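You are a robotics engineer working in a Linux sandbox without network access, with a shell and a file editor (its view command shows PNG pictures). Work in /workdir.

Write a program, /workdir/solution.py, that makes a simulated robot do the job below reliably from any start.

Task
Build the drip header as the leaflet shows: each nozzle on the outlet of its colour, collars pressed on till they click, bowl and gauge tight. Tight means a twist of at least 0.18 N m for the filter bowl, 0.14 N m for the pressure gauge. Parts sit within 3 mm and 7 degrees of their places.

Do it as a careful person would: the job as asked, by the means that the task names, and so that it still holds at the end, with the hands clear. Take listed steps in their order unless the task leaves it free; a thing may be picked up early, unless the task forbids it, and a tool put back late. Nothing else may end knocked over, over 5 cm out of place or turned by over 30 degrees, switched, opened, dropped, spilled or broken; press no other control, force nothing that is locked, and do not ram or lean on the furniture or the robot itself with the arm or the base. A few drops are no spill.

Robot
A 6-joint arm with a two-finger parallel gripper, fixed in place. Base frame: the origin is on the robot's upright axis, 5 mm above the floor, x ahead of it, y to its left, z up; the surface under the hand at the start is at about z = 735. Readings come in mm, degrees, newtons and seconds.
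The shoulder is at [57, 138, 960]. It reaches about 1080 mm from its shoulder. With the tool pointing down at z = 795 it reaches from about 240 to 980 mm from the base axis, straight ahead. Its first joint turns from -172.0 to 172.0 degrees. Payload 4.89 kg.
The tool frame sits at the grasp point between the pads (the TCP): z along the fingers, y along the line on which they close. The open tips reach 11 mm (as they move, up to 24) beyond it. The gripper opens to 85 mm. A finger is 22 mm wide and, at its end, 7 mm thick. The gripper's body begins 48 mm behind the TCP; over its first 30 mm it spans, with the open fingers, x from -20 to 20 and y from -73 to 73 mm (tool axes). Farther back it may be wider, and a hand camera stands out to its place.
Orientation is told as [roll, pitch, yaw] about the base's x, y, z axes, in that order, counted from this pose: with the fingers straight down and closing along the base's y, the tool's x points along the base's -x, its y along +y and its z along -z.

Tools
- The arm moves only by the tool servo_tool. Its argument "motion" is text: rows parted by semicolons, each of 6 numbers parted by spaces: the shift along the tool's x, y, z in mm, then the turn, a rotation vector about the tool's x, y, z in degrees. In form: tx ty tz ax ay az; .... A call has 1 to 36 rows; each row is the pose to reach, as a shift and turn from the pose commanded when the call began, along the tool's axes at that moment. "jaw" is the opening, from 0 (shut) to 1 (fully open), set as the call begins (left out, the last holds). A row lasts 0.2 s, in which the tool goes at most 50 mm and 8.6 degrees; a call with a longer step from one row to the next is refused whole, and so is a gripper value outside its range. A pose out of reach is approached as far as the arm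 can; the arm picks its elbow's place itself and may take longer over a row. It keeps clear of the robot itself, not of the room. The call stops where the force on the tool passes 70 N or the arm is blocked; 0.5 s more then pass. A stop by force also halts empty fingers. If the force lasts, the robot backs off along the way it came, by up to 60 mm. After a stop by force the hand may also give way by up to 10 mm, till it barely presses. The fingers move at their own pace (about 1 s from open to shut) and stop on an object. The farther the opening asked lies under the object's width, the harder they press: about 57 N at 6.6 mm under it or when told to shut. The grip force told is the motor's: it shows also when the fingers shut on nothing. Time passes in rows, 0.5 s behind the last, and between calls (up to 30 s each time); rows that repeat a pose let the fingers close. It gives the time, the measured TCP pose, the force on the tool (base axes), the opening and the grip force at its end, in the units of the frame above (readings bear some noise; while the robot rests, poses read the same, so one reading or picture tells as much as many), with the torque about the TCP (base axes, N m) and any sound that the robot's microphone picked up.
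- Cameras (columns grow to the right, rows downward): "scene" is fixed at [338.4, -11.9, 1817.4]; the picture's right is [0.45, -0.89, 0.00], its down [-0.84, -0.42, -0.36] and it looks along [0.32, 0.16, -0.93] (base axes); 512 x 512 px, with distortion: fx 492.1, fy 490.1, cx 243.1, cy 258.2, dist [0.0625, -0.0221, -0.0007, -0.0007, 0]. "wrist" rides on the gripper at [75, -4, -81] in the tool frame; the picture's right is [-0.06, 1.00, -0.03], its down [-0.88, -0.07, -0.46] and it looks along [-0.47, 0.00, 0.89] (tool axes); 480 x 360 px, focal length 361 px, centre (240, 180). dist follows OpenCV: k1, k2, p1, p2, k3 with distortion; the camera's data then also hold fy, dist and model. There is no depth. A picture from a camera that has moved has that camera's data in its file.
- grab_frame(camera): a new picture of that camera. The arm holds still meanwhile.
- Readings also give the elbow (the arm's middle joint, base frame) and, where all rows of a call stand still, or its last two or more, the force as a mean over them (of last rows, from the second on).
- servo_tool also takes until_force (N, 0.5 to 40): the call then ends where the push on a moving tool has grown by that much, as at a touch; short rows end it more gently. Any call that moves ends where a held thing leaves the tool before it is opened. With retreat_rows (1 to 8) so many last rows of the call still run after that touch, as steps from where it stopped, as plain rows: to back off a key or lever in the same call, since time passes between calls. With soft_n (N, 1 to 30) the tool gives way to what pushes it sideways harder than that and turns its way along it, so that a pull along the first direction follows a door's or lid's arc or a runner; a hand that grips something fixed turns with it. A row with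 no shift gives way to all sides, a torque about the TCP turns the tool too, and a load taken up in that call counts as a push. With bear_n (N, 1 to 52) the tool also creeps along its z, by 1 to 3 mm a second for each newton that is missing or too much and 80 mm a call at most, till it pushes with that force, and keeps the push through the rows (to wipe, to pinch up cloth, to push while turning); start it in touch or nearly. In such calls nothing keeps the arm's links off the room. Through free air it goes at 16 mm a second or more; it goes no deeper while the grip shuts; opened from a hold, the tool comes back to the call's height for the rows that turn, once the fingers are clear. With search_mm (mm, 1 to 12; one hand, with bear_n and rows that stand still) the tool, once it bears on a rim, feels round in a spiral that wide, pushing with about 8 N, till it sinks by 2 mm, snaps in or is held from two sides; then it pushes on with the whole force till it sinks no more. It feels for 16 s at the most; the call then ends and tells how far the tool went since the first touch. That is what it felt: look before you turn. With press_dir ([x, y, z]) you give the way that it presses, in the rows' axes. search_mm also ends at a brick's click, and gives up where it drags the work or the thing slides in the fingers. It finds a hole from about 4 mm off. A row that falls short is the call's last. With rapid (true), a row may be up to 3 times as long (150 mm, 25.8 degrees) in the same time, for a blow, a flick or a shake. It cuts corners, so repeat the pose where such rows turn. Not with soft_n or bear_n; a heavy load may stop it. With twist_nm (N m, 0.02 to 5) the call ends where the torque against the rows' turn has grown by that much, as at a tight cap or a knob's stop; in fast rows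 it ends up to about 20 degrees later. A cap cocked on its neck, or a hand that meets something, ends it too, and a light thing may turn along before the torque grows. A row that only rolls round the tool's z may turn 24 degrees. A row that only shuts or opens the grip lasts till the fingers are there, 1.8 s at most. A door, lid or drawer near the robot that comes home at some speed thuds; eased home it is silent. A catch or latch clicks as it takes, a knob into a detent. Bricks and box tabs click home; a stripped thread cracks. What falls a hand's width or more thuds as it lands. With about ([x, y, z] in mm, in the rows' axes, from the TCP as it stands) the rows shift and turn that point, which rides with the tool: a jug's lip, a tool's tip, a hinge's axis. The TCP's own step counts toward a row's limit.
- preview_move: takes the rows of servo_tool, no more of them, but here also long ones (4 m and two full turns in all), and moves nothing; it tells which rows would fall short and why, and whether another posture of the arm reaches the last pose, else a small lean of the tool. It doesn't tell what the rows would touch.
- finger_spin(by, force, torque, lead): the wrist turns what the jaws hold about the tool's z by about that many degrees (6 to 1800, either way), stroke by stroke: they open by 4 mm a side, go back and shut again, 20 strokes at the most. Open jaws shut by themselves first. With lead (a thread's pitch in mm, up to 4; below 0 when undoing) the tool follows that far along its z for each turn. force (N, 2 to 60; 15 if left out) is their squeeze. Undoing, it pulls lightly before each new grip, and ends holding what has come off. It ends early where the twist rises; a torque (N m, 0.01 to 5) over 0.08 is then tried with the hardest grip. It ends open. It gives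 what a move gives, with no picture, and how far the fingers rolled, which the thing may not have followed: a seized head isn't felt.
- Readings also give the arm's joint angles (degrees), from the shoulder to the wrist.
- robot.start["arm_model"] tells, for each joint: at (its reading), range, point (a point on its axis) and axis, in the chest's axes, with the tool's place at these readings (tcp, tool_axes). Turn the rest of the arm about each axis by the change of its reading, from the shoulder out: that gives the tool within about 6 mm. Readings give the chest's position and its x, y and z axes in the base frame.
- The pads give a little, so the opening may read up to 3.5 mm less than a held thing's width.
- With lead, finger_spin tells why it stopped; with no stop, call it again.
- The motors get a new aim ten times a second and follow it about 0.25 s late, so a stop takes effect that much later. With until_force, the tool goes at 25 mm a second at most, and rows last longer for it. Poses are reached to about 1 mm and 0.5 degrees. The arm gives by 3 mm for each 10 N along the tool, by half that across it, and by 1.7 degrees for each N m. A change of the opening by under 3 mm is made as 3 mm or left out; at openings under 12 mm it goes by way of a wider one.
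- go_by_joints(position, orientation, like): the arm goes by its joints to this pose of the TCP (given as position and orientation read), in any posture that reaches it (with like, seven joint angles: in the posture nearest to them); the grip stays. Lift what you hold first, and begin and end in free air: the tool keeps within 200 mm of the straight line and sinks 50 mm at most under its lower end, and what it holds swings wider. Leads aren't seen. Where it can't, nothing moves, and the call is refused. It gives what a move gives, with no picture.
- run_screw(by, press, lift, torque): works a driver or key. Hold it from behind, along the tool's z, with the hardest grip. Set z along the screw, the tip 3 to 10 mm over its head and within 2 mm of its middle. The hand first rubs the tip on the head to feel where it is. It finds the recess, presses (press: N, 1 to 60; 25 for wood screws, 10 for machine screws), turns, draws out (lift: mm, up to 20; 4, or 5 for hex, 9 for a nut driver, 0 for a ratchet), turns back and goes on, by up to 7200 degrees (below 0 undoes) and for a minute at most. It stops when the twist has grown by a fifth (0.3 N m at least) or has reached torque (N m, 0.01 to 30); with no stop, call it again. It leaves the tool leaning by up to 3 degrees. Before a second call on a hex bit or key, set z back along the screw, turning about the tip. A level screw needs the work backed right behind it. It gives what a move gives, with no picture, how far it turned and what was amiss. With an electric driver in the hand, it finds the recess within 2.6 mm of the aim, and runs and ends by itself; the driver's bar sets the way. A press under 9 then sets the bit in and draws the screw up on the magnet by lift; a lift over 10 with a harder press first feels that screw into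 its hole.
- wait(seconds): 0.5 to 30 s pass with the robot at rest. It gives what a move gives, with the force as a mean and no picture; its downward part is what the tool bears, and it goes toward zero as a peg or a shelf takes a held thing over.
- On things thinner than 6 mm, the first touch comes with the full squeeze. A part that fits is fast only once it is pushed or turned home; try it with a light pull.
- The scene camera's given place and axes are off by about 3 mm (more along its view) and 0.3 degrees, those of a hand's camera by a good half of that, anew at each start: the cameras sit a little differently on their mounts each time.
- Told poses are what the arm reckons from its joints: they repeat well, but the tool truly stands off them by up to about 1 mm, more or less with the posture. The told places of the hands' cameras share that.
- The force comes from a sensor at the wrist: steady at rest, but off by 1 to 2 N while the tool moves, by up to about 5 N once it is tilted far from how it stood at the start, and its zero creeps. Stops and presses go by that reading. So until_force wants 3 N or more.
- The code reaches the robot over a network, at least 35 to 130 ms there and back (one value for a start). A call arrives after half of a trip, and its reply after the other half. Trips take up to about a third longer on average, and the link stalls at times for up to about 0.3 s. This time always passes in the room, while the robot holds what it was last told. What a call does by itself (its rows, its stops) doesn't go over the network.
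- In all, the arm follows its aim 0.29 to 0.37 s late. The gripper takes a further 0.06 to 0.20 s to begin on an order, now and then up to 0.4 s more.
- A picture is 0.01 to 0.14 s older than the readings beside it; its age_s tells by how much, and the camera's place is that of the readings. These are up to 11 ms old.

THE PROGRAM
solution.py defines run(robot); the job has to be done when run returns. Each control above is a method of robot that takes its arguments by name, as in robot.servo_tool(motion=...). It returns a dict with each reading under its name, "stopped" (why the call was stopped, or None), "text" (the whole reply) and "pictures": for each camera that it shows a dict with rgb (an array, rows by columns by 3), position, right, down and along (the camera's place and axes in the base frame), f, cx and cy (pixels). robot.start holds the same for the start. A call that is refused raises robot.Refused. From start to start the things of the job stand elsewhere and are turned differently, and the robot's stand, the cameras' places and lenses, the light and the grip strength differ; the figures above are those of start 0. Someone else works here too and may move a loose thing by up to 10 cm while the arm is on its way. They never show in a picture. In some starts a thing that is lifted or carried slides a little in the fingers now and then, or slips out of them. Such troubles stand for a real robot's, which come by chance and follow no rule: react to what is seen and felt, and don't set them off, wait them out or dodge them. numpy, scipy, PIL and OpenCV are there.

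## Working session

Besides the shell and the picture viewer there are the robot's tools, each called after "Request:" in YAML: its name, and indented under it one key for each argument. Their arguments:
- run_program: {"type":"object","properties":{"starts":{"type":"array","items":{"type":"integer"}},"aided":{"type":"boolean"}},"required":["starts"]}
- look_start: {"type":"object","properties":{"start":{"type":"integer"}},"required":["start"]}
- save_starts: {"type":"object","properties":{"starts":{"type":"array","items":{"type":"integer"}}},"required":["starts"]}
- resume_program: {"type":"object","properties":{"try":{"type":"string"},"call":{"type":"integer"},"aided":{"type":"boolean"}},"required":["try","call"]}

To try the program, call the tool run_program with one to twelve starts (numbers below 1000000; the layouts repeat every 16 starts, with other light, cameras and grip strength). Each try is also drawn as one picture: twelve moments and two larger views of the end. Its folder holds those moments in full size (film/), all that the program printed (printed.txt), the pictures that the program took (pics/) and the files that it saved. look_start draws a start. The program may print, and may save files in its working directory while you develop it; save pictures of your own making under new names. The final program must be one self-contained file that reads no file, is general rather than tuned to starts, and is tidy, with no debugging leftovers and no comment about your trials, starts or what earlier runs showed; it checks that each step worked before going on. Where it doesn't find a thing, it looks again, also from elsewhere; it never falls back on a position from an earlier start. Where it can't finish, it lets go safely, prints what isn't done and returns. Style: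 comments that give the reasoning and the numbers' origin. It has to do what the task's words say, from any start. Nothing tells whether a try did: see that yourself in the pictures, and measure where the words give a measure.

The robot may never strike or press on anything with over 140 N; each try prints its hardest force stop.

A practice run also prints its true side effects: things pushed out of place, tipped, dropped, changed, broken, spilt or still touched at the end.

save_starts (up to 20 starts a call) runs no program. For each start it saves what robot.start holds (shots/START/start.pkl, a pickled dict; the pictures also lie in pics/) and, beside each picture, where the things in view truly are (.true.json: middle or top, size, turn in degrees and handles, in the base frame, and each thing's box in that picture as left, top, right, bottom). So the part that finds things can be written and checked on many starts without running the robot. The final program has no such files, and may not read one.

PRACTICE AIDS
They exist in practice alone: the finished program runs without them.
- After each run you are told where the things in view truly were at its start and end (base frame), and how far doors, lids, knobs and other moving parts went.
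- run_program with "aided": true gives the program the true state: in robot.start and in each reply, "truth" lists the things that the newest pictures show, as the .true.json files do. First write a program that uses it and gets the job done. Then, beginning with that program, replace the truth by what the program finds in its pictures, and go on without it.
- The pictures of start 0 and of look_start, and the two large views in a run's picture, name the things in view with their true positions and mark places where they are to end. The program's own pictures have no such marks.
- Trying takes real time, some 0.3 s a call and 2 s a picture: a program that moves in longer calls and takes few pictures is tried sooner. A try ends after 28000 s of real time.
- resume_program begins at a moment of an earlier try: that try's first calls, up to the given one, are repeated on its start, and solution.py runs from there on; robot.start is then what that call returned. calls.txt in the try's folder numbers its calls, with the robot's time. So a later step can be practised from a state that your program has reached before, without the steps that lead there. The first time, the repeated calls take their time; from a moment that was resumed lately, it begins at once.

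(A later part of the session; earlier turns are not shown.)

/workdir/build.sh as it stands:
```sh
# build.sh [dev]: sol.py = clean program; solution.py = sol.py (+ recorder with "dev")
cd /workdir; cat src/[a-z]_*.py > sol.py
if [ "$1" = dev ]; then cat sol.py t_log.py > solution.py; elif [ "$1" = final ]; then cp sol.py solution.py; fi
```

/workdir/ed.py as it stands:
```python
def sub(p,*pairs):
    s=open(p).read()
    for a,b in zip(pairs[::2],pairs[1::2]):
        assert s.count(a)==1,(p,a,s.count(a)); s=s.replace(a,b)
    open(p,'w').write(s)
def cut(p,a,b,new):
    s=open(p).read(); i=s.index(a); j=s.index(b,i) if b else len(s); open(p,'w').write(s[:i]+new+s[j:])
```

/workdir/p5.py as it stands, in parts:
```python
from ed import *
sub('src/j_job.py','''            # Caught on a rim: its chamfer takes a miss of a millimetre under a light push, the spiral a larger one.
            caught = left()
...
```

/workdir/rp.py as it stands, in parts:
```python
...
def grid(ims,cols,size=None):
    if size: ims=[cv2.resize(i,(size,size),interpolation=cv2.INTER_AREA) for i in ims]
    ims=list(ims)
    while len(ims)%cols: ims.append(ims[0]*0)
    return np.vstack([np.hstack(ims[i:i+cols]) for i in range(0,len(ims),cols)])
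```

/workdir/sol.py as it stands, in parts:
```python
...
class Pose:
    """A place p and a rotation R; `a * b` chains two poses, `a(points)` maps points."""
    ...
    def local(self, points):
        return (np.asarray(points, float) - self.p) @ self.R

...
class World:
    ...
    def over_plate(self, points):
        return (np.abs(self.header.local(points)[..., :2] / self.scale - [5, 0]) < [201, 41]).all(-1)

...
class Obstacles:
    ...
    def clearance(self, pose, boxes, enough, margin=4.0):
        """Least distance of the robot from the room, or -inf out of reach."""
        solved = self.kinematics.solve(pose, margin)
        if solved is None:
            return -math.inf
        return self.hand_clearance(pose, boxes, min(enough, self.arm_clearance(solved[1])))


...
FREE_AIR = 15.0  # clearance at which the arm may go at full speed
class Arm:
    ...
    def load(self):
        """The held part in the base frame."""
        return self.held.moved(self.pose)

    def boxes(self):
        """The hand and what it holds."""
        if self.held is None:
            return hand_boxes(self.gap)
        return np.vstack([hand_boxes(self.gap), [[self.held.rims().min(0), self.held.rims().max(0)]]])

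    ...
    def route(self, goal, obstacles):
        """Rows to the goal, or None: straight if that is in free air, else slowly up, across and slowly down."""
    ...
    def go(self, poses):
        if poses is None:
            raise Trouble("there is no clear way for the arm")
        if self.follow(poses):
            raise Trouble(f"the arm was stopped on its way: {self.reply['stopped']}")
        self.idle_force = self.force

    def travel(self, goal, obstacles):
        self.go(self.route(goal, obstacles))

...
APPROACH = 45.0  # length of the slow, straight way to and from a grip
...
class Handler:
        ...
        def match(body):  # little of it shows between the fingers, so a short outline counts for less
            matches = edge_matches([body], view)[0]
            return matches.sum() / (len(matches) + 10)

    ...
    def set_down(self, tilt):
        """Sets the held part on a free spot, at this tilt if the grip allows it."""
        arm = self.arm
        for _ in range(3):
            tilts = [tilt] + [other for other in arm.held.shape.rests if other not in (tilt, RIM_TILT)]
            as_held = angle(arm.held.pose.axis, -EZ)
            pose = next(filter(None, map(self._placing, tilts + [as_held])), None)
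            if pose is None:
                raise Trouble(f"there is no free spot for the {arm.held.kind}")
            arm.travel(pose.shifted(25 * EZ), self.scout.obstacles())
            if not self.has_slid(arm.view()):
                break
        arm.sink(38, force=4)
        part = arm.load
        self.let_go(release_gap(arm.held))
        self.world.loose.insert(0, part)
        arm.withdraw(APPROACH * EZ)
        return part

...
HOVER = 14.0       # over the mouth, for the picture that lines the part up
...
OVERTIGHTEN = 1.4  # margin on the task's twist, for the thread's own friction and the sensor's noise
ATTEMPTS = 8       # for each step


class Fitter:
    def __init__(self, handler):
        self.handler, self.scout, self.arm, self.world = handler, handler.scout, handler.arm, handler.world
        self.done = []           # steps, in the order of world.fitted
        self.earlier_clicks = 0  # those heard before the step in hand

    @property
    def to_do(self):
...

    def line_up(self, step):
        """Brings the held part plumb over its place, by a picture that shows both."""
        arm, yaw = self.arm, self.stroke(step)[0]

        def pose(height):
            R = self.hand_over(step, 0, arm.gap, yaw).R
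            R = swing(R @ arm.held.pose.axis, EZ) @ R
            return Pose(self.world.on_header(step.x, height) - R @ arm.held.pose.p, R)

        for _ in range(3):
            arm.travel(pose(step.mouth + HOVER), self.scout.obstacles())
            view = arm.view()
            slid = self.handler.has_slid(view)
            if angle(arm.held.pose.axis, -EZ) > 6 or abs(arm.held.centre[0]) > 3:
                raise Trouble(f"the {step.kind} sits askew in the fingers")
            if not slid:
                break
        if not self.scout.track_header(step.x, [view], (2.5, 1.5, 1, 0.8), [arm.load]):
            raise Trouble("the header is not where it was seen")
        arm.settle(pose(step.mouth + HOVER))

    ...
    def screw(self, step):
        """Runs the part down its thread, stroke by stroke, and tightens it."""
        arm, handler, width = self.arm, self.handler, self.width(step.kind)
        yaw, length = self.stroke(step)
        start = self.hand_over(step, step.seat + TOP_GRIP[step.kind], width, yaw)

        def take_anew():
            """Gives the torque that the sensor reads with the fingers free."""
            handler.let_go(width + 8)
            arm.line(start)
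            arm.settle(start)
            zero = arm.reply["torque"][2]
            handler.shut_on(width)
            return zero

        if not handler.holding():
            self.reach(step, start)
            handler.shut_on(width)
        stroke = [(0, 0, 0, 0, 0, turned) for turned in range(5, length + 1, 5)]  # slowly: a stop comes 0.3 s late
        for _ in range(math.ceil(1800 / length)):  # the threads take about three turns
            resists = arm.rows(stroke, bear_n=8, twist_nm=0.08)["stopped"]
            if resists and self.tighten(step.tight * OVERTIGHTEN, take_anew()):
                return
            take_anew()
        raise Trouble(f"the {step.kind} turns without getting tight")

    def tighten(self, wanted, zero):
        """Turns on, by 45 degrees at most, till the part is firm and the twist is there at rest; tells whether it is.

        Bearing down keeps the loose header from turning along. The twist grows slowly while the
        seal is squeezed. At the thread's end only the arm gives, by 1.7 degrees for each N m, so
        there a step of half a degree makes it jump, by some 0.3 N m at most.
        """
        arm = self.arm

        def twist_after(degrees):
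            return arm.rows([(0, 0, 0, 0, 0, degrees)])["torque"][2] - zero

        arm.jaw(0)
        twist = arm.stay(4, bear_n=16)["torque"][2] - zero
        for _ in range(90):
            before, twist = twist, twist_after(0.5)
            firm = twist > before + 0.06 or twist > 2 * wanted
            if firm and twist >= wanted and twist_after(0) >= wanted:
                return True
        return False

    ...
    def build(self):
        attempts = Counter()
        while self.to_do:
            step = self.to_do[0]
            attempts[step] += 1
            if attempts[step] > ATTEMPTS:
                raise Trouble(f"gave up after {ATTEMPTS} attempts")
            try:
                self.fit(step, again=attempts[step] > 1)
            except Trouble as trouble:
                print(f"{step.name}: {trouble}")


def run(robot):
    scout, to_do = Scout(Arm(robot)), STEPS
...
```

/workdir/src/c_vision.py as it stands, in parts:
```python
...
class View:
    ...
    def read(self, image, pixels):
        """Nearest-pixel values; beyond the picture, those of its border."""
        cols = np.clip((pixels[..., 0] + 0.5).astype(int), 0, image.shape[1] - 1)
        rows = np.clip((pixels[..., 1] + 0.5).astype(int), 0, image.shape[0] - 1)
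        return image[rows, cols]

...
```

Request:
run_program:
  starts: [201,202,203,204,205,206,207,209]

```text
start 201: the program ran to its end; ended at 1505 s after 789 calls; force stops 0; side effects: none; picture: runs/025_start201/film.png
truly, at the start (base frame, mm): filter cartridge middle [156.0, 545.0, 761.0], turned -27.0 degrees; mesh strainer middle [477.0, 513.0, 746.0], turned 136.0 degrees; red drip nozzle middle [642.0, -64.0, 755.0], turned -146.0 degrees; mesh strainer middle [241.0, 555.0, 746.0], turned 118.0 degrees; yellow drip nozzle middle [741.0, 27.0, 764.0], turned 115.0 degrees; mesh strainer middle [257.0, 456.0, 755.0], turned -39.0 degrees; blue drip nozzle middle [851.0, -117.0, 755.0], turned -127.0 degrees; mesh strainer middle [341.0, 453.0, 755.0], turned 41.0 degrees; green drip nozzle middle [573.0, 38.0, 755.0], turned -137.0 degrees; filter bowl middle [324.0, 594.0, 760.0], turned 129.0 degrees; pressure gauge middle [574.0, 319.0, 755.0], turned 122.0 degrees; locking collar middle [755.0, 226.0, 748.0], turned 144.0 degrees; locking collar middle [772.0, 144.0, 753.0], turned -105.0 degrees; locking collar middle [785.0, 1.0, 753.0], turned 140.0 degrees; locking collar middle [820.0, 130.0, 753.0], turned 152.0 degrees; drip header pipe middle [540.0, 225.0, 781.0], turned -46.0 degrees
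truly, at the end (base frame, mm): filter cartridge middle [444.0, 326.0, 827.0], turned 27.0 degrees; red drip nozzle middle [535.0, 232.0, 827.0], turned 1.0 degrees; yellow drip nozzle middle [573.0, 193.0, 827.0], turned -105.0 degrees; blue drip nozzle middle [612.0, 154.0, 827.0], turned 17.0 degrees; green drip nozzle middle [650.0, 114.0, 827.0], turned -3.0 degrees; filter bowl middle [444.0, 326.0, 825.0], turned -56.0 degrees; pressure gauge middle [493.0, 276.0, 805.0], turned 100.0 degrees; locking collar middle [650.0, 114.0, 808.0], turned -123.0 degrees; locking collar middle [611.0, 153.0, 808.0], turned 17.0 degrees; locking collar middle [535.0, 232.0, 808.0], turned -91.0 degrees; locking collar middle [573.0, 193.0, 808.0], turned -90.0 degrees; drip header pipe middle [542.0, 225.0, 781.0], turned -46.0 degrees; drip header board middle [577.0, 255.0, 736.0], turned -46.0 degrees
filter bowl: the arm was stopped on its way: stopped in row 5: the held thing left the tool; the commanded pose is now the measured one
yellow nozzle: the yellow nozzle is not where it was seen
The header is built.

start 202: the program ran to its end; ended at 1580 s after 785 calls; force stops 0; side effects: none; picture: runs/025_start202/film.png
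truly, at the start (base frame, mm): filter cartridge middle [835.0, -4.0, 776.0], turned -62.0 degrees; mesh strainer middle [495.0, 412.0, 761.0], turned 123.0 degrees; red drip nozzle middle [470.0, 335.0, 770.0], turned -92.0 degrees; mesh strainer middle [435.0, 382.0, 761.0], turned 44.0 degrees; yellow drip nozzle middle [692.0, -188.0, 761.0], turned 147.0 degrees; mesh strainer middle [587.0, 454.0, 746.0], turned -48.0 degrees; blue drip nozzle middle [898.0, -76.0, 770.0], turned 13.0 degrees; mesh strainer middle [501.0, 508.0, 761.0], turned 169.0 degrees; green drip nozzle middle [831.0, -152.0, 770.0], turned 145.0 degrees; filter bowl middle [483.0, 459.0, 785.0], turned 66.0 degrees; pressure gauge middle [317.0, 440.0, 752.0], turned -161.0 degrees; locking collar middle [714.0, 181.0, 759.0], turned 154.0 degrees; locking collar middle [949.0, -220.0, 750.0], turned 120.0 degrees; locking collar middle [928.0, 0.0, 759.0], turned -171.0 degrees; locking collar middle [1002.0, -38.0, 755.0], turned 93.0 degrees; drip header pipe middle [647.0, 127.0, 788.0], turned -49.0 degrees
truly, at the end (base frame, mm): filter cartridge middle [559.0, 234.0, 834.0], turned 70.0 degrees; red drip nozzle middle [646.0, 138.0, 834.0], turned 2.0 degrees; yellow drip nozzle middle [683.0, 98.0, 834.0], turned -59.0 degrees; blue drip nozzle middle [719.0, 57.0, 834.0], turned 155.0 degrees; green drip nozzle middle [757.0, 16.0, 834.0], turned -73.0 degrees; filter bowl middle [559.0, 234.0, 832.0], turned -39.0 degrees; pressure gauge middle [605.0, 183.0, 811.0], turned -164.0 degrees; locking collar middle [683.0, 97.0, 815.0], turned -55.0 degrees; locking collar middle [646.0, 138.0, 815.0], turned -121.0 degrees; locking collar middle [720.0, 57.0, 815.0],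 turned -37.0 degrees; locking collar middle [757.0, 16.0, 815.0], turned 163.0 degrees; drip header pipe middle [653.0, 130.0, 788.0], turned -48.0 degrees; drip header board middle [687.0, 156.0, 743.0], turned -49.0 degrees
strainer in the red outlet: the fingers closed to 12.5 mm, not on a part 15.8 mm wide
The header is built.

start 203: the program ran to its end; ended at 1816 s after 958 calls; force stops 0; side effects: none; picture: runs/025_start203/film.png
truly, at the start (base frame, mm): filter cartridge middle [811.0, -207.0, 775.0], turned -106.0 degrees; mesh strainer middle [560.0, 474.0, 759.0], turned 120.0 degrees; red drip nozzle middle [722.0, -186.0, 760.0], turned -15.0 degrees; mesh strainer middle [515.0, 545.0, 759.0], turned -21.0 degrees; yellow drip nozzle middle [866.0, -121.0, 769.0], turned 142.0 degrees; mesh strainer middle [612.0, 496.0, 743.0], turned -58.0 degrees; blue drip nozzle middle [518.0, 441.0, 769.0], turned -51.0 degrees; mesh strainer middle [574.0, 364.0, 759.0], turned -171.0 degrees; green drip nozzle middle [689.0, -90.0, 760.0], turned -52.0 degrees; filter bowl middle [412.0, 518.0, 764.0], turned -100.0 degrees; pressure gauge middle [639.0, 293.0, 758.0], turned -168.0 degrees; locking collar middle [790.0, 88.0, 756.0], turned -29.0 degrees; locking collar middle [927.0, -44.0, 756.0], turned 38.0 degrees; locking collar middle [985.0, -162.0, 756.0], turned -83.0 degrees; locking collar middle [850.0, -271.0, 753.0], turned 139.0 degrees; jar sealer head middle [106.0, 714.0, 1017.0], slid to 0.2 (shut 0.0, open 35.0)
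truly, at the end (base frame, mm): filter cartridge middle [562.0, 264.0, 840.0], turned 37.0 degrees; red drip nozzle middle [641.0, 141.0, 840.0], turned 132.0 degrees; yellow drip nozzle middle [674.0, 89.0, 840.0], turned -86.0 degrees; blue drip nozzle middle [707.0, 38.0, 840.0], turned 31.0 degrees; green drip nozzle middle [741.0, -14.0, 840.0], turned 80.0 degrees; filter bowl middle [562.0, 264.0, 838.0], turned 145.0 degrees; pressure gauge middle [604.0, 198.0, 815.0], turned 115.0 degrees; locking collar middle [707.0, 38.0, 819.0], turned 123.0 degrees; locking collar middle [674.0, 89.0, 819.0], turned 161.0 degrees; locking collar middle [741.0, -14.0, 819.0], turned 48.0 degrees; locking collar middle [641.0, 141.0, 819.0], turned -8.0 degrees; drip header pipe middle [647.0, 131.0, 789.0], turned -57.0 degrees; drip header board middle [689.0, 155.0, 739.0], turned -57.0 degrees
truly, parts that move: jar sealer head slides from 0 (shut) to 35 (open) mm: 0.2 at the start, 0.2 to 0.2 on the way, 0.2 at the end
strainer in the green outlet: the arm was stopped on its way: stopped in row 6: the held thing left the tool; the commanded pose is now the measured one
strainer in the green outlet: the arm was stopped on its way: stopped in row 9: the held thing left the tool; the commanded pose is now the measured one
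The header is built.

start 204: the program ran to its end; ended at 1658 s after 900 calls; force stops 0; side effects: none; picture: runs/025_start204/film.png
truly, at the start (base frame, mm): filter cartridge middle [218.0, 539.0, 774.0], turned 78.0 degrees; mesh strainer middle [180.0, 469.0, 758.0], turned -85.0 degrees; red drip nozzle middle [638.0, -42.0, 768.0], turned 168.0 degrees; mesh strainer middle [294.0, 626.0, 758.0], turned 60.0 degrees; yellow drip nozzle middle [752.0, -75.0, 768.0], turned 24.0 degrees; mesh strainer middle [302.0, 540.0, 767.0], turned 32.0 degrees; blue drip nozzle middle [1000.0, 47.0, 768.0], turned -45.0 degrees; mesh strainer middle [412.0, 408.0, 767.0], turned -55.0 degrees; green drip nozzle middle [639.0, 40.0, 768.0], turned -39.0 degrees; filter bowl middle [264.0, 425.0, 775.0], turned -66.0 degrees; pressure gauge middle [462.0, 526.0, 765.0], turned 141.0 degrees; locking collar middle [620.0, 312.0, 765.0], turned -8.0 degrees; locking collar middle [857.0, 138.0, 765.0], turned -146.0 degrees; locking collar middle [779.0, 131.0, 765.0], turned -156.0 degrees; locking collar middle [944.0, -15.0, 756.0], turned 44.0 degrees; jar sealer head middle [-122.0, 639.0, 1029.0], slid to 0.2 (shut 0.0, open 36.0)
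truly, at the end (base frame, mm): filter cartridge middle [446.0, 331.0, 843.0], turned 149.0 degrees; red drip nozzle middle [551.0, 244.0, 843.0], turned -52.0 degrees; yellow drip nozzle middle [596.0, 207.0, 843.0], turned 175.0 degrees; blue drip nozzle middle [640.0, 171.0, 843.0], turned -152.0 degrees; green drip nozzle middle [685.0, 135.0, 843.0], turned 101.0 degrees; filter bowl middle [446.0, 330.0, 841.0], turned 32.0 degrees; pressure gauge middle [502.0, 284.0, 819.0], turned -61.0 degrees; locking collar middle [685.0, 135.0, 823.0], turned 112.0 degrees; locking collar middle [596.0, 208.0, 823.0], turned -16.0 degrees; locking collar middle [551.0, 244.0, 823.0], turned -47.0 degrees; locking collar middle [640.0, 172.0, 823.0], turned -176.0 degrees; drip header pipe middle [560.0, 237.0, 795.0], turned -39.0 degrees; drip header board middle [590.0, 271.0, 748.0], turned -39.0 degrees
truly, parts that move: jar sealer head slides from 0 (shut) to 36 (open) mm: 0.2 at the start, 0.2 to 0.2 on the way, 0.2 at the end
blue nozzle: the arm was stopped on its way: stopped in row 10: the held thing left the tool; the commanded pose is now the measured one
The header is built.

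start 205: the program ran to its end; ended at 1487 s after 788 calls; force stops 0; side effects: none; picture: runs/025_start205/film.png
truly, at the start (base frame, mm): filter cartridge middle [422.0, 690.0, 775.0], turned -72.0 degrees; mesh strainer middle [366.0, 553.0, 761.0], turned -13.0 degrees; red drip nozzle middle [841.0, 215.0, 769.0], turned -77.0 degrees; mesh strainer middle [248.0, 614.0, 761.0], turned -119.0 degrees; yellow drip nozzle middle [800.0, 216.0, 769.0], turned 34.0 degrees; mesh strainer middle [481.0, 645.0, 761.0], turned 75.0 degrees; blue drip nozzle middle [969.0, 339.0, 747.0], turned -1.0 degrees; mesh strainer middle [363.0, 503.0, 761.0], turned -8.0 degrees; green drip nozzle middle [758.0, 179.0, 769.0], turned 45.0 degrees; filter bowl middle [326.0, 679.0, 770.0], turned 171.0 degrees; pressure gauge middle [288.0, 608.0, 760.0], turned 94.0 degrees; locking collar middle [675.0, 433.0, 758.0], turned -146.0 degrees; locking collar middle [856.0, 82.0, 755.0], turned -154.0 degrees; locking collar middle [998.0, 219.0, 758.0], turned 19.0 degrees; locking collar middle [925.0, 99.0, 758.0], turned 175.0 degrees
truly, at the end (base frame, mm): filter cartridge middle [484.0, 466.0, 834.0], turned 5.0 degrees; red drip nozzle middle [586.0, 380.0, 834.0], turned 42.0 degrees; yellow drip nozzle middle [629.0, 344.0, 834.0], turned 153.0 degrees; blue drip nozzle middle [672.0, 308.0, 834.0], turned -41.0 degrees; green drip nozzle middle [716.0, 272.0, 834.0], turned 173.0 degrees; filter bowl middle [484.0, 465.0, 832.0], turned 154.0 degrees; pressure gauge middle [538.0, 420.0, 811.0], turned -73.0 degrees; locking collar middle [629.0, 344.0, 815.0], turned -1.0 degrees; locking collar middle [586.0, 380.0, 815.0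], turned -66.0 degrees; locking collar middle [715.0, 272.0, 815.0], turned 144.0 degrees; locking collar middle [672.0, 308.0, 815.0], turned -53.0 degrees; drip header pipe middle [594.0, 373.0, 788.0], turned -40.0 degrees; drip header board middle [629.0, 410.0, 742.0], turned -39.0 degrees
strainer in the red outlet: the arm was stopped on its way: stopped in row 11: the held thing left the tool; the commanded pose is now the measured one
The header is built.

start 206: the program ran to its end; ended at 1531 s after 772 calls; force stops 0; side effects: none; picture: runs/025_start206/film.png
truly, at the start (base frame, mm): filter cartridge middle [188.0, 460.0, 771.0], turned -26.0 degrees; mesh strainer middle [423.0, 518.0, 763.0], turned -173.0 degrees; red drip nozzle middle [825.0, 135.0, 773.0], turned -36.0 degrees; mesh strainer middle [548.0, 388.0, 763.0], turned -86.0 degrees; yellow drip nozzle middle [785.0, 19.0, 764.0], turned 168.0 degrees; mesh strainer middle [304.0, 413.0, 763.0], turned 121.0 degrees; blue drip nozzle middle [852.0, -8.0, 764.0], turned -118.0 degrees; mesh strainer middle [449.0, 463.0, 763.0], turned -129.0 degrees; green drip nozzle middle [778.0, 157.0, 773.0], turned 95.0 degrees; filter bowl middle [325.0, 592.0, 772.0], turned 57.0 degrees; pressure gauge middle [223.0, 499.0, 763.0], turned 32.0 degrees; locking collar middle [660.0, 417.0, 756.0], turned 40.0 degrees; locking collar middle [979.0, 168.0, 761.0], turned 69.0 degrees; locking collar middle [815.0, 276.0, 761.0], turned -7.0 degrees; locking collar middle [913.0, 46.0, 761.0], turned -27.0 degrees
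truly, at the end (base frame, mm): filter cartridge middle [441.0, 373.0, 844.0], turned 51.0 degrees; red drip nozzle middle [562.0, 293.0, 844.0], turned 99.0 degrees; yellow drip nozzle middle [614.0, 260.0, 844.0], turned -44.0 degrees; blue drip nozzle middle [665.0, 226.0, 844.0], turned 28.0 degrees; green drip nozzle middle [716.0, 193.0, 844.0], turned -130.0 degrees; filter bowl middle [441.0, 372.0, 842.0], turned 116.0 degrees; pressure gauge middle [505.0, 330.0, 819.0], turned 132.0 degrees; locking collar middle [665.0, 226.0, 823.0], turned 132.0 degrees; locking collar middle [716.0, 193.0, 823.0], turned -140.0 degrees; locking collar middle [613.0, 260.0, 823.0], turned 123.0 degrees; locking collar middle [562.0, 293.0, 823.0], turned 121.0 degrees; drip header pipe middle [572.0, 287.0, 793.0], turned -33.0 degrees; drip header board middle [599.0, 325.0, 743.0], turned -33.0 degrees
collar on the green outlet: the arm was stopped on its way: stopped in row 18: the held thing left the tool; the commanded pose is now the measured one
The header is built.

start 207: the program ran to its end; ended at 1620 s after 797 calls; force stops 0; side effects: none; picture: runs/025_start207/film.png
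truly, at the start (base frame, mm): filter cartridge middle [603.0, 537.0, 790.0], turned 90.0 degrees; mesh strainer middle [651.0, 442.0, 774.0], turned 22.0 degrees; red drip nozzle middle [776.0, -61.0, 784.0], turned -22.0 degrees; mesh strainer middle [587.0, 621.0, 765.0], turned 121.0 degrees; yellow drip nozzle middle [724.0, -185.0, 775.0], turned -149.0 degrees; mesh strainer middle [637.0, 494.0, 774.0], turned -154.0 degrees; blue drip nozzle middle [841.0, -284.0, 760.0], turned -27.0 degrees; mesh strainer middle [442.0, 453.0, 765.0], turned -44.0 degrees; green drip nozzle middle [698.0, -71.0, 775.0], turned 20.0 degrees; filter bowl middle [506.0, 382.0, 779.0], turned -163.0 degrees; pressure gauge middle [523.0, 565.0, 774.0], turned 18.0 degrees; locking collar middle [795.0, 201.0, 772.0], turned 180.0 degrees; locking collar middle [860.0, -173.0, 772.0], turned -150.0 degrees; locking collar middle [1031.0, -160.0, 763.0], turned -95.0 degrees; locking collar middle [928.0, -7.0, 772.0], turned 150.0 degrees
truly, at the end (base frame, mm): filter cartridge middle [602.0, 301.0, 853.0], turned 171.0 degrees; red drip nozzle middle [674.0, 179.0, 853.0], turned 98.0 degrees; yellow drip nozzle middle [704.0, 127.0, 853.0], turned -7.0 degrees; blue drip nozzle middle [736.0, 75.0, 853.0], turned -108.0 degrees; green drip nozzle middle [767.0, 24.0, 853.0], turned 150.0 degrees; filter bowl middle [602.0, 301.0, 851.0], turned 104.0 degrees; pressure gauge middle [641.0, 236.0, 829.0], turned 52.0 degrees; locking collar middle [705.0, 127.0, 833.0], turned -77.0 degrees; locking collar middle [674.0, 179.0, 833.0], turned -22.0 degrees; locking collar middle [766.0, 24.0, 833.0], turned 16.0 degrees; locking collar middle [736.0, 75.0, 833.0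], turned -89.0 degrees; drip header pipe middle [680.0, 169.0, 803.0], turned -59.0 degrees; drip header board middle [721.0, 190.0, 754.0], turned -59.0 degrees
strainer in the red outlet: the fingers closed to 13.7 mm, not on a part 17.3 mm wide
The header is built.

start 209: the program ran to its end; ended at 1784 s after 929 calls; force stops 0; side effects: none; picture: runs/025_start209/film.png
truly, at the start (base frame, mm): filter cartridge middle [384.0, 586.0, 779.0], turned -93.0 degrees; mesh strainer middle [280.0, 453.0, 772.0], turned -175.0 degrees; red drip nozzle middle [502.0, -181.0, 773.0], turned -53.0 degrees; mesh strainer middle [487.0, 417.0, 772.0], turned -46.0 degrees; yellow drip nozzle middle [586.0, -134.0, 759.0], turned -41.0 degrees; mesh strainer middle [382.0, 440.0, 772.0], turned -132.0 degrees; blue drip nozzle middle [793.0, -222.0, 773.0], turned -119.0 degrees; mesh strainer middle [269.0, 528.0, 764.0], turned 46.0 degrees; green drip nozzle middle [721.0, -66.0, 781.0], turned -4.0 degrees; filter bowl middle [390.0, 524.0, 797.0], turned -99.0 degrees; pressure gauge middle [463.0, 456.0, 772.0], turned -34.0 degrees; locking collar middle [752.0, 157.0, 761.0], turned 128.0 degrees; locking collar middle [813.0, -108.0, 770.0], turned -115.0 degrees; locking collar middle [656.0, 86.0, 770.0], turned -63.0 degrees; drip header pipe middle [523.0, 154.0, 799.0], turned -56.0 degrees; drip header board middle [567.0, 179.0, 753.0], turned -56.0 degrees
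truly, at the end (base frame, mm): filter cartridge middle [447.0, 273.0, 846.0], turned -29.0 degrees; red drip nozzle middle [520.0, 162.0, 846.0], turned 141.0 degrees; yellow drip nozzle middle [552.0, 115.0, 846.0], turned -37.0 degrees; blue drip nozzle middle [582.0, 69.0, 846.0], turned 24.0 degrees; green drip nozzle middle [614.0, 22.0, 846.0], turned 145.0 degrees; filter bowl middle [447.0, 273.0, 844.0], turned -176.0 degrees; pressure gauge middle [486.0, 214.0, 823.0], turned 104.0 degrees; locking collar middle [520.0, 162.0, 827.0], turned -118.0 degrees; locking collar middle [582.0, 68.0, 827.0], turned 19.0 degrees; locking collar middle [613.0, 22.0, 827.0], turned -179.0 degrees; locking collar middle [551.0, 115.0, 827.0], turned -150.0 degrees; drip header pipe middle [526.0, 153.0, 799.0], turned -56.0 degrees; drip header board middle [567.0, 179.0, 753.0], turned -56.0 degrees
strainer in the green outlet: the strainer is not where it was seen
red nozzle: the arm was stopped on its way: stopped in row 11: the held thing left the tool; the commanded pose is now the measured one
yellow nozzle: the arm was stopped on its way: stopped in row 14: the held thing left the tool; the commanded pose is now the measured one
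green nozzle: the arm was stopped on its way: stopped in row 9: the held thing left the tool; the commanded pose is now the measured one
The header is built.
```

```bash
cd /workdir; ls runs/025_start201 runs/025_start201/film; sed -n '100,104p' runs/025_start201/calls.txt | cut -c1-400; grep -c . runs/025_start201/calls.txt; grep -i -E "snap|click|thud" runs/025_start201/calls.txt | head -3 | cut -c1-300
```

```text
runs/025_start201:
calls.txt
film
film.png
pics
printed.txt
solution.py

runs/025_start201/film:
00_0s.png
01_41s.png
02_99s.png
03_168s.png
04_245s.png
05_364s.png
06_502s.png
07_695s.png
08_905s.png
09_1117s.png
10_1309s.png
11_1505s.png
100 182.7 s servo_tool
101 185.3 s servo_tool
102 189.3 s servo_tool
103 191.0 s servo_tool
104 191.1 s grab_frame
789
```

View /workdir/runs/025_start209/film.png

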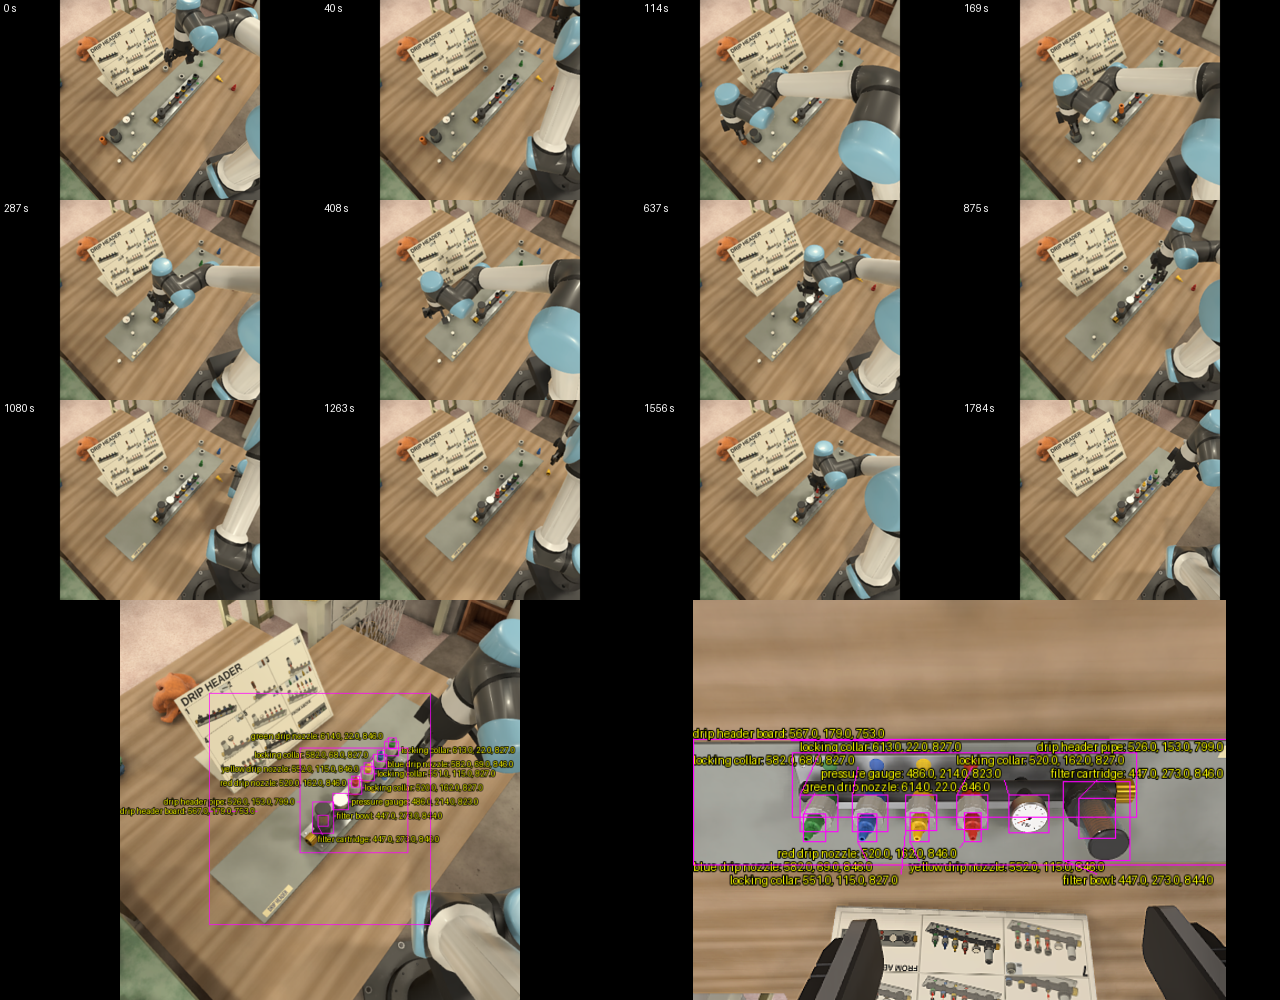

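```bash
cd /workdir && ls runs/025_start202/pics | head -5; ls runs/025_start202/pics | wc -l; cat > q4.py <<'E'
import cv2,glob,sys,os,numpy as np
from rp import grid
def pics(run,a,b):
    fs=sorted(glob.glob(f'runs/{run}/pics/*_wrist.png'),key=lambda f:int(os.path.basename(f).split('_')[0]))
    out=[]
    for i,f in list(enumerate(fs))[a:b]:
        im=cv2.resize(cv2.imread(f)[::-1,::-1],(240,180),interpolation=cv2.INTER_AREA); cv2.putText(im,str(i),(3,14),0,.5,(0,255,255)); out.append(im)
    return out
a=sys.argv[1:]; ims=[]
for k in range(0,len(a),3): ims+=pics(a[k],int(a[k+1]),int(a[k+2]))
cv2.imwrite('v/a.png',grid(ims,6))
E
python q4.py 025_start202 50 62 025_start207 57 69
```

```text
000_scene.json
000_scene.png
000_wrist.json
000_wrist.png
002_wrist.json
328
```

View /workdir/v/a.png

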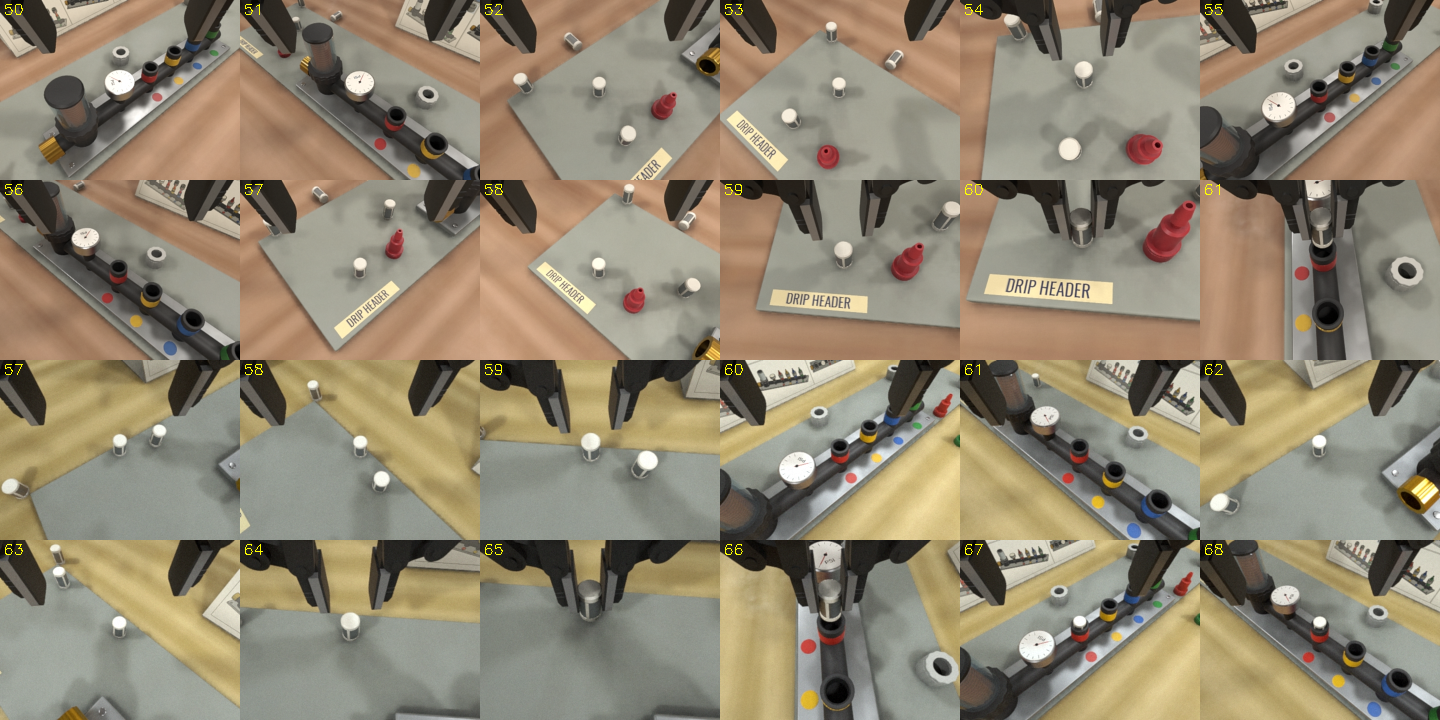

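```bash
cd /workdir && cat > q5.py <<'E'
import pickle,glob,re,numpy as np
np.set_printoptions(precision=0,suppress=True,linewidth=170)
rows=[]
for d in sorted(glob.glob('runs/*')):
    try: L=open(d+'/log.txt').read().split('\n')
    except: continue
    drops=[(int(a.split()[0]),b) for a,b in zip(L,L[1:]) if b.startswith('## DROP')]
    if not drops: continue
    try: rec=pickle.load(open(d+'/rec.pkl','rb'))
    except: continue
    bz=[t for r in rec for t in r[2].get('truth',[]) if 'board' in t['name']][0]['centre'][2]+4
    for n,b in drops:
        kind=re.match(r'## DROP (.*) \[',b)[1]; p=np.array([float(x) for x in re.findall(r'-?\d+\.',b)])
        def T(i): return [np.array(t['centre']) for t in rec[i][2].get('truth',[]) if kind.split()[0] in t['name'].split() and kind.split()[-1] in t['name']]
        before=[c for i in range(n-4) for c in T(i)]; found=None
        for i in range(n+3,min(n+160,len(rec))):
            if rec[i][0]!='grab_frame': continue
            new=[c for c in T(i) if not any(np.linalg.norm(c-q)<3 for q in before) and c[2]<bz+60]
            if new: found=new[0]; break
        rows.append((p[2]-bz,kind.split()[-1],np.linalg.norm((found-p)[:2]) if found is not None else 999))
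for k in sorted({r[1] for r in rows}):
    print(k,' '.join(f'{h:.0f}:{d:.0f}' for h,kk,d in sorted(rows) if kk==k))
E
python q5.py
```

```text
bowl 120:94 151:173 152:40 152:107 181:177 182:73 188:220 208:234
cartridge 139:53 148:61 162:122
collar 47:46 49:37 82:15 108:78 151:21 154:999 162:40 162:177 164:49 164:143 164:196 170:999 171:30 171:107 171:119 175:54 176:31 176:410 199:27
gauge 77:10 114:23 117:234 118:108 172:93 194:39 197:88
nozzle 95:59 95:63 95:74 101:71 121:98 135:33 141:264 142:117 142:142 184:117
strainer 69:65 78:13 78:59 78:68 78:90 85:244 98:68 99:150 108:161 111:13 111:33 112:81 113:45 115:54 116:117 116:165 117:144 117:184 117:211 118:1 119:37 119:143 122:85 126:116 144:0 147:85 149:159 156:125 180:109 181:350 182:168 184:105 184:112 187:241 189:116
```

```bash
cd /workdir && cp sol.py data/sol_025.py && python - <<'E'
from ed import *
sub('src/j_job.py','''    def line_up(self, step):
''','''    def carry_beside(self, goal):
        """Takes the held part low and round the header to beside the goal: should it slip, it won't fall far."""
        arm, world, obstacles = self.arm, self.world, self.scout.obstacles()
        x, y, _ = world.header.local(arm.pose.p)
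        z = max(world.parts_top + 8 - world.board_z, APPROACH) + arm.held.pose.p[2]
        for along in (np.clip(x, -LANE_END, LANE_END), world.header.local(goal.p)[0]):
            stop = Pose(world.header([along, math.copysign(LANE, y), z]), goal.R)
            poses = obstacles.clearance(stop, arm.boxes(), FREE_AIR) >= FREE_AIR and arm.route(stop, obstacles)
            if poses:
                arm.go(poses)

    def line_up(self, step):
''','''        for _ in range(3):
            arm.travel(pose(step.mouth + HOVER), self.scout.obstacles())
''','''        if not self.world.over_plate(arm.pose.p):
            self.carry_beside(pose(step.mouth))
        for _ in range(3):
            arm.travel(pose(step.mouth + HOVER), self.scout.obstacles())
''','''ATTEMPTS = 8       # for each step
''','''ATTEMPTS = 8       # for each step
LANE = 95.0        # from the pipe, for carrying: the bowl's radius, half of the shut fingers' width, and free air
LANE_END = 250.0   # from the header's middle: a little past its ends
''','''        self.earlier_clicks = 0  # those heard before the step in hand
''','''        self.earlier_clicks = 0  # those heard before the step in hand
        self.twists = {}         # with which the screwed parts were left
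''','''            if resists and self.tighten(step.tight * OVERTIGHTEN, take_anew()):
''','''            if resists and self.tighten(step, take_anew()):
''','''    def tighten(self, wanted, zero):
''','''    def tighten(self, step, zero):
''','''        arm = self.arm

        def twist_after''','''        arm, wanted = self.arm, step.tight * OVERTIGHTEN

        def twist_after''','''            if firm and twist >= wanted and twist_after(0) >= wanted:
                return True
''','''            if firm and twist >= wanted:
                self.twists[step.kind] = twist_after(0)
                if self.twists[step.kind] >= wanted:
                    return True
''','''                print(f"{step.name}: {trouble}")
''','''                print(f"{step.name}: {trouble}")
        twists = ", ".join(f"{kind} {twist:.2f} N m" for kind, twist in self.twists.items())
        print(f"Tightened: {twists}. Clicks heard: {self.arm.clicks}.")
''')
E
sh build.sh dev; python -c "import sol"
```

```text
(no output)
```

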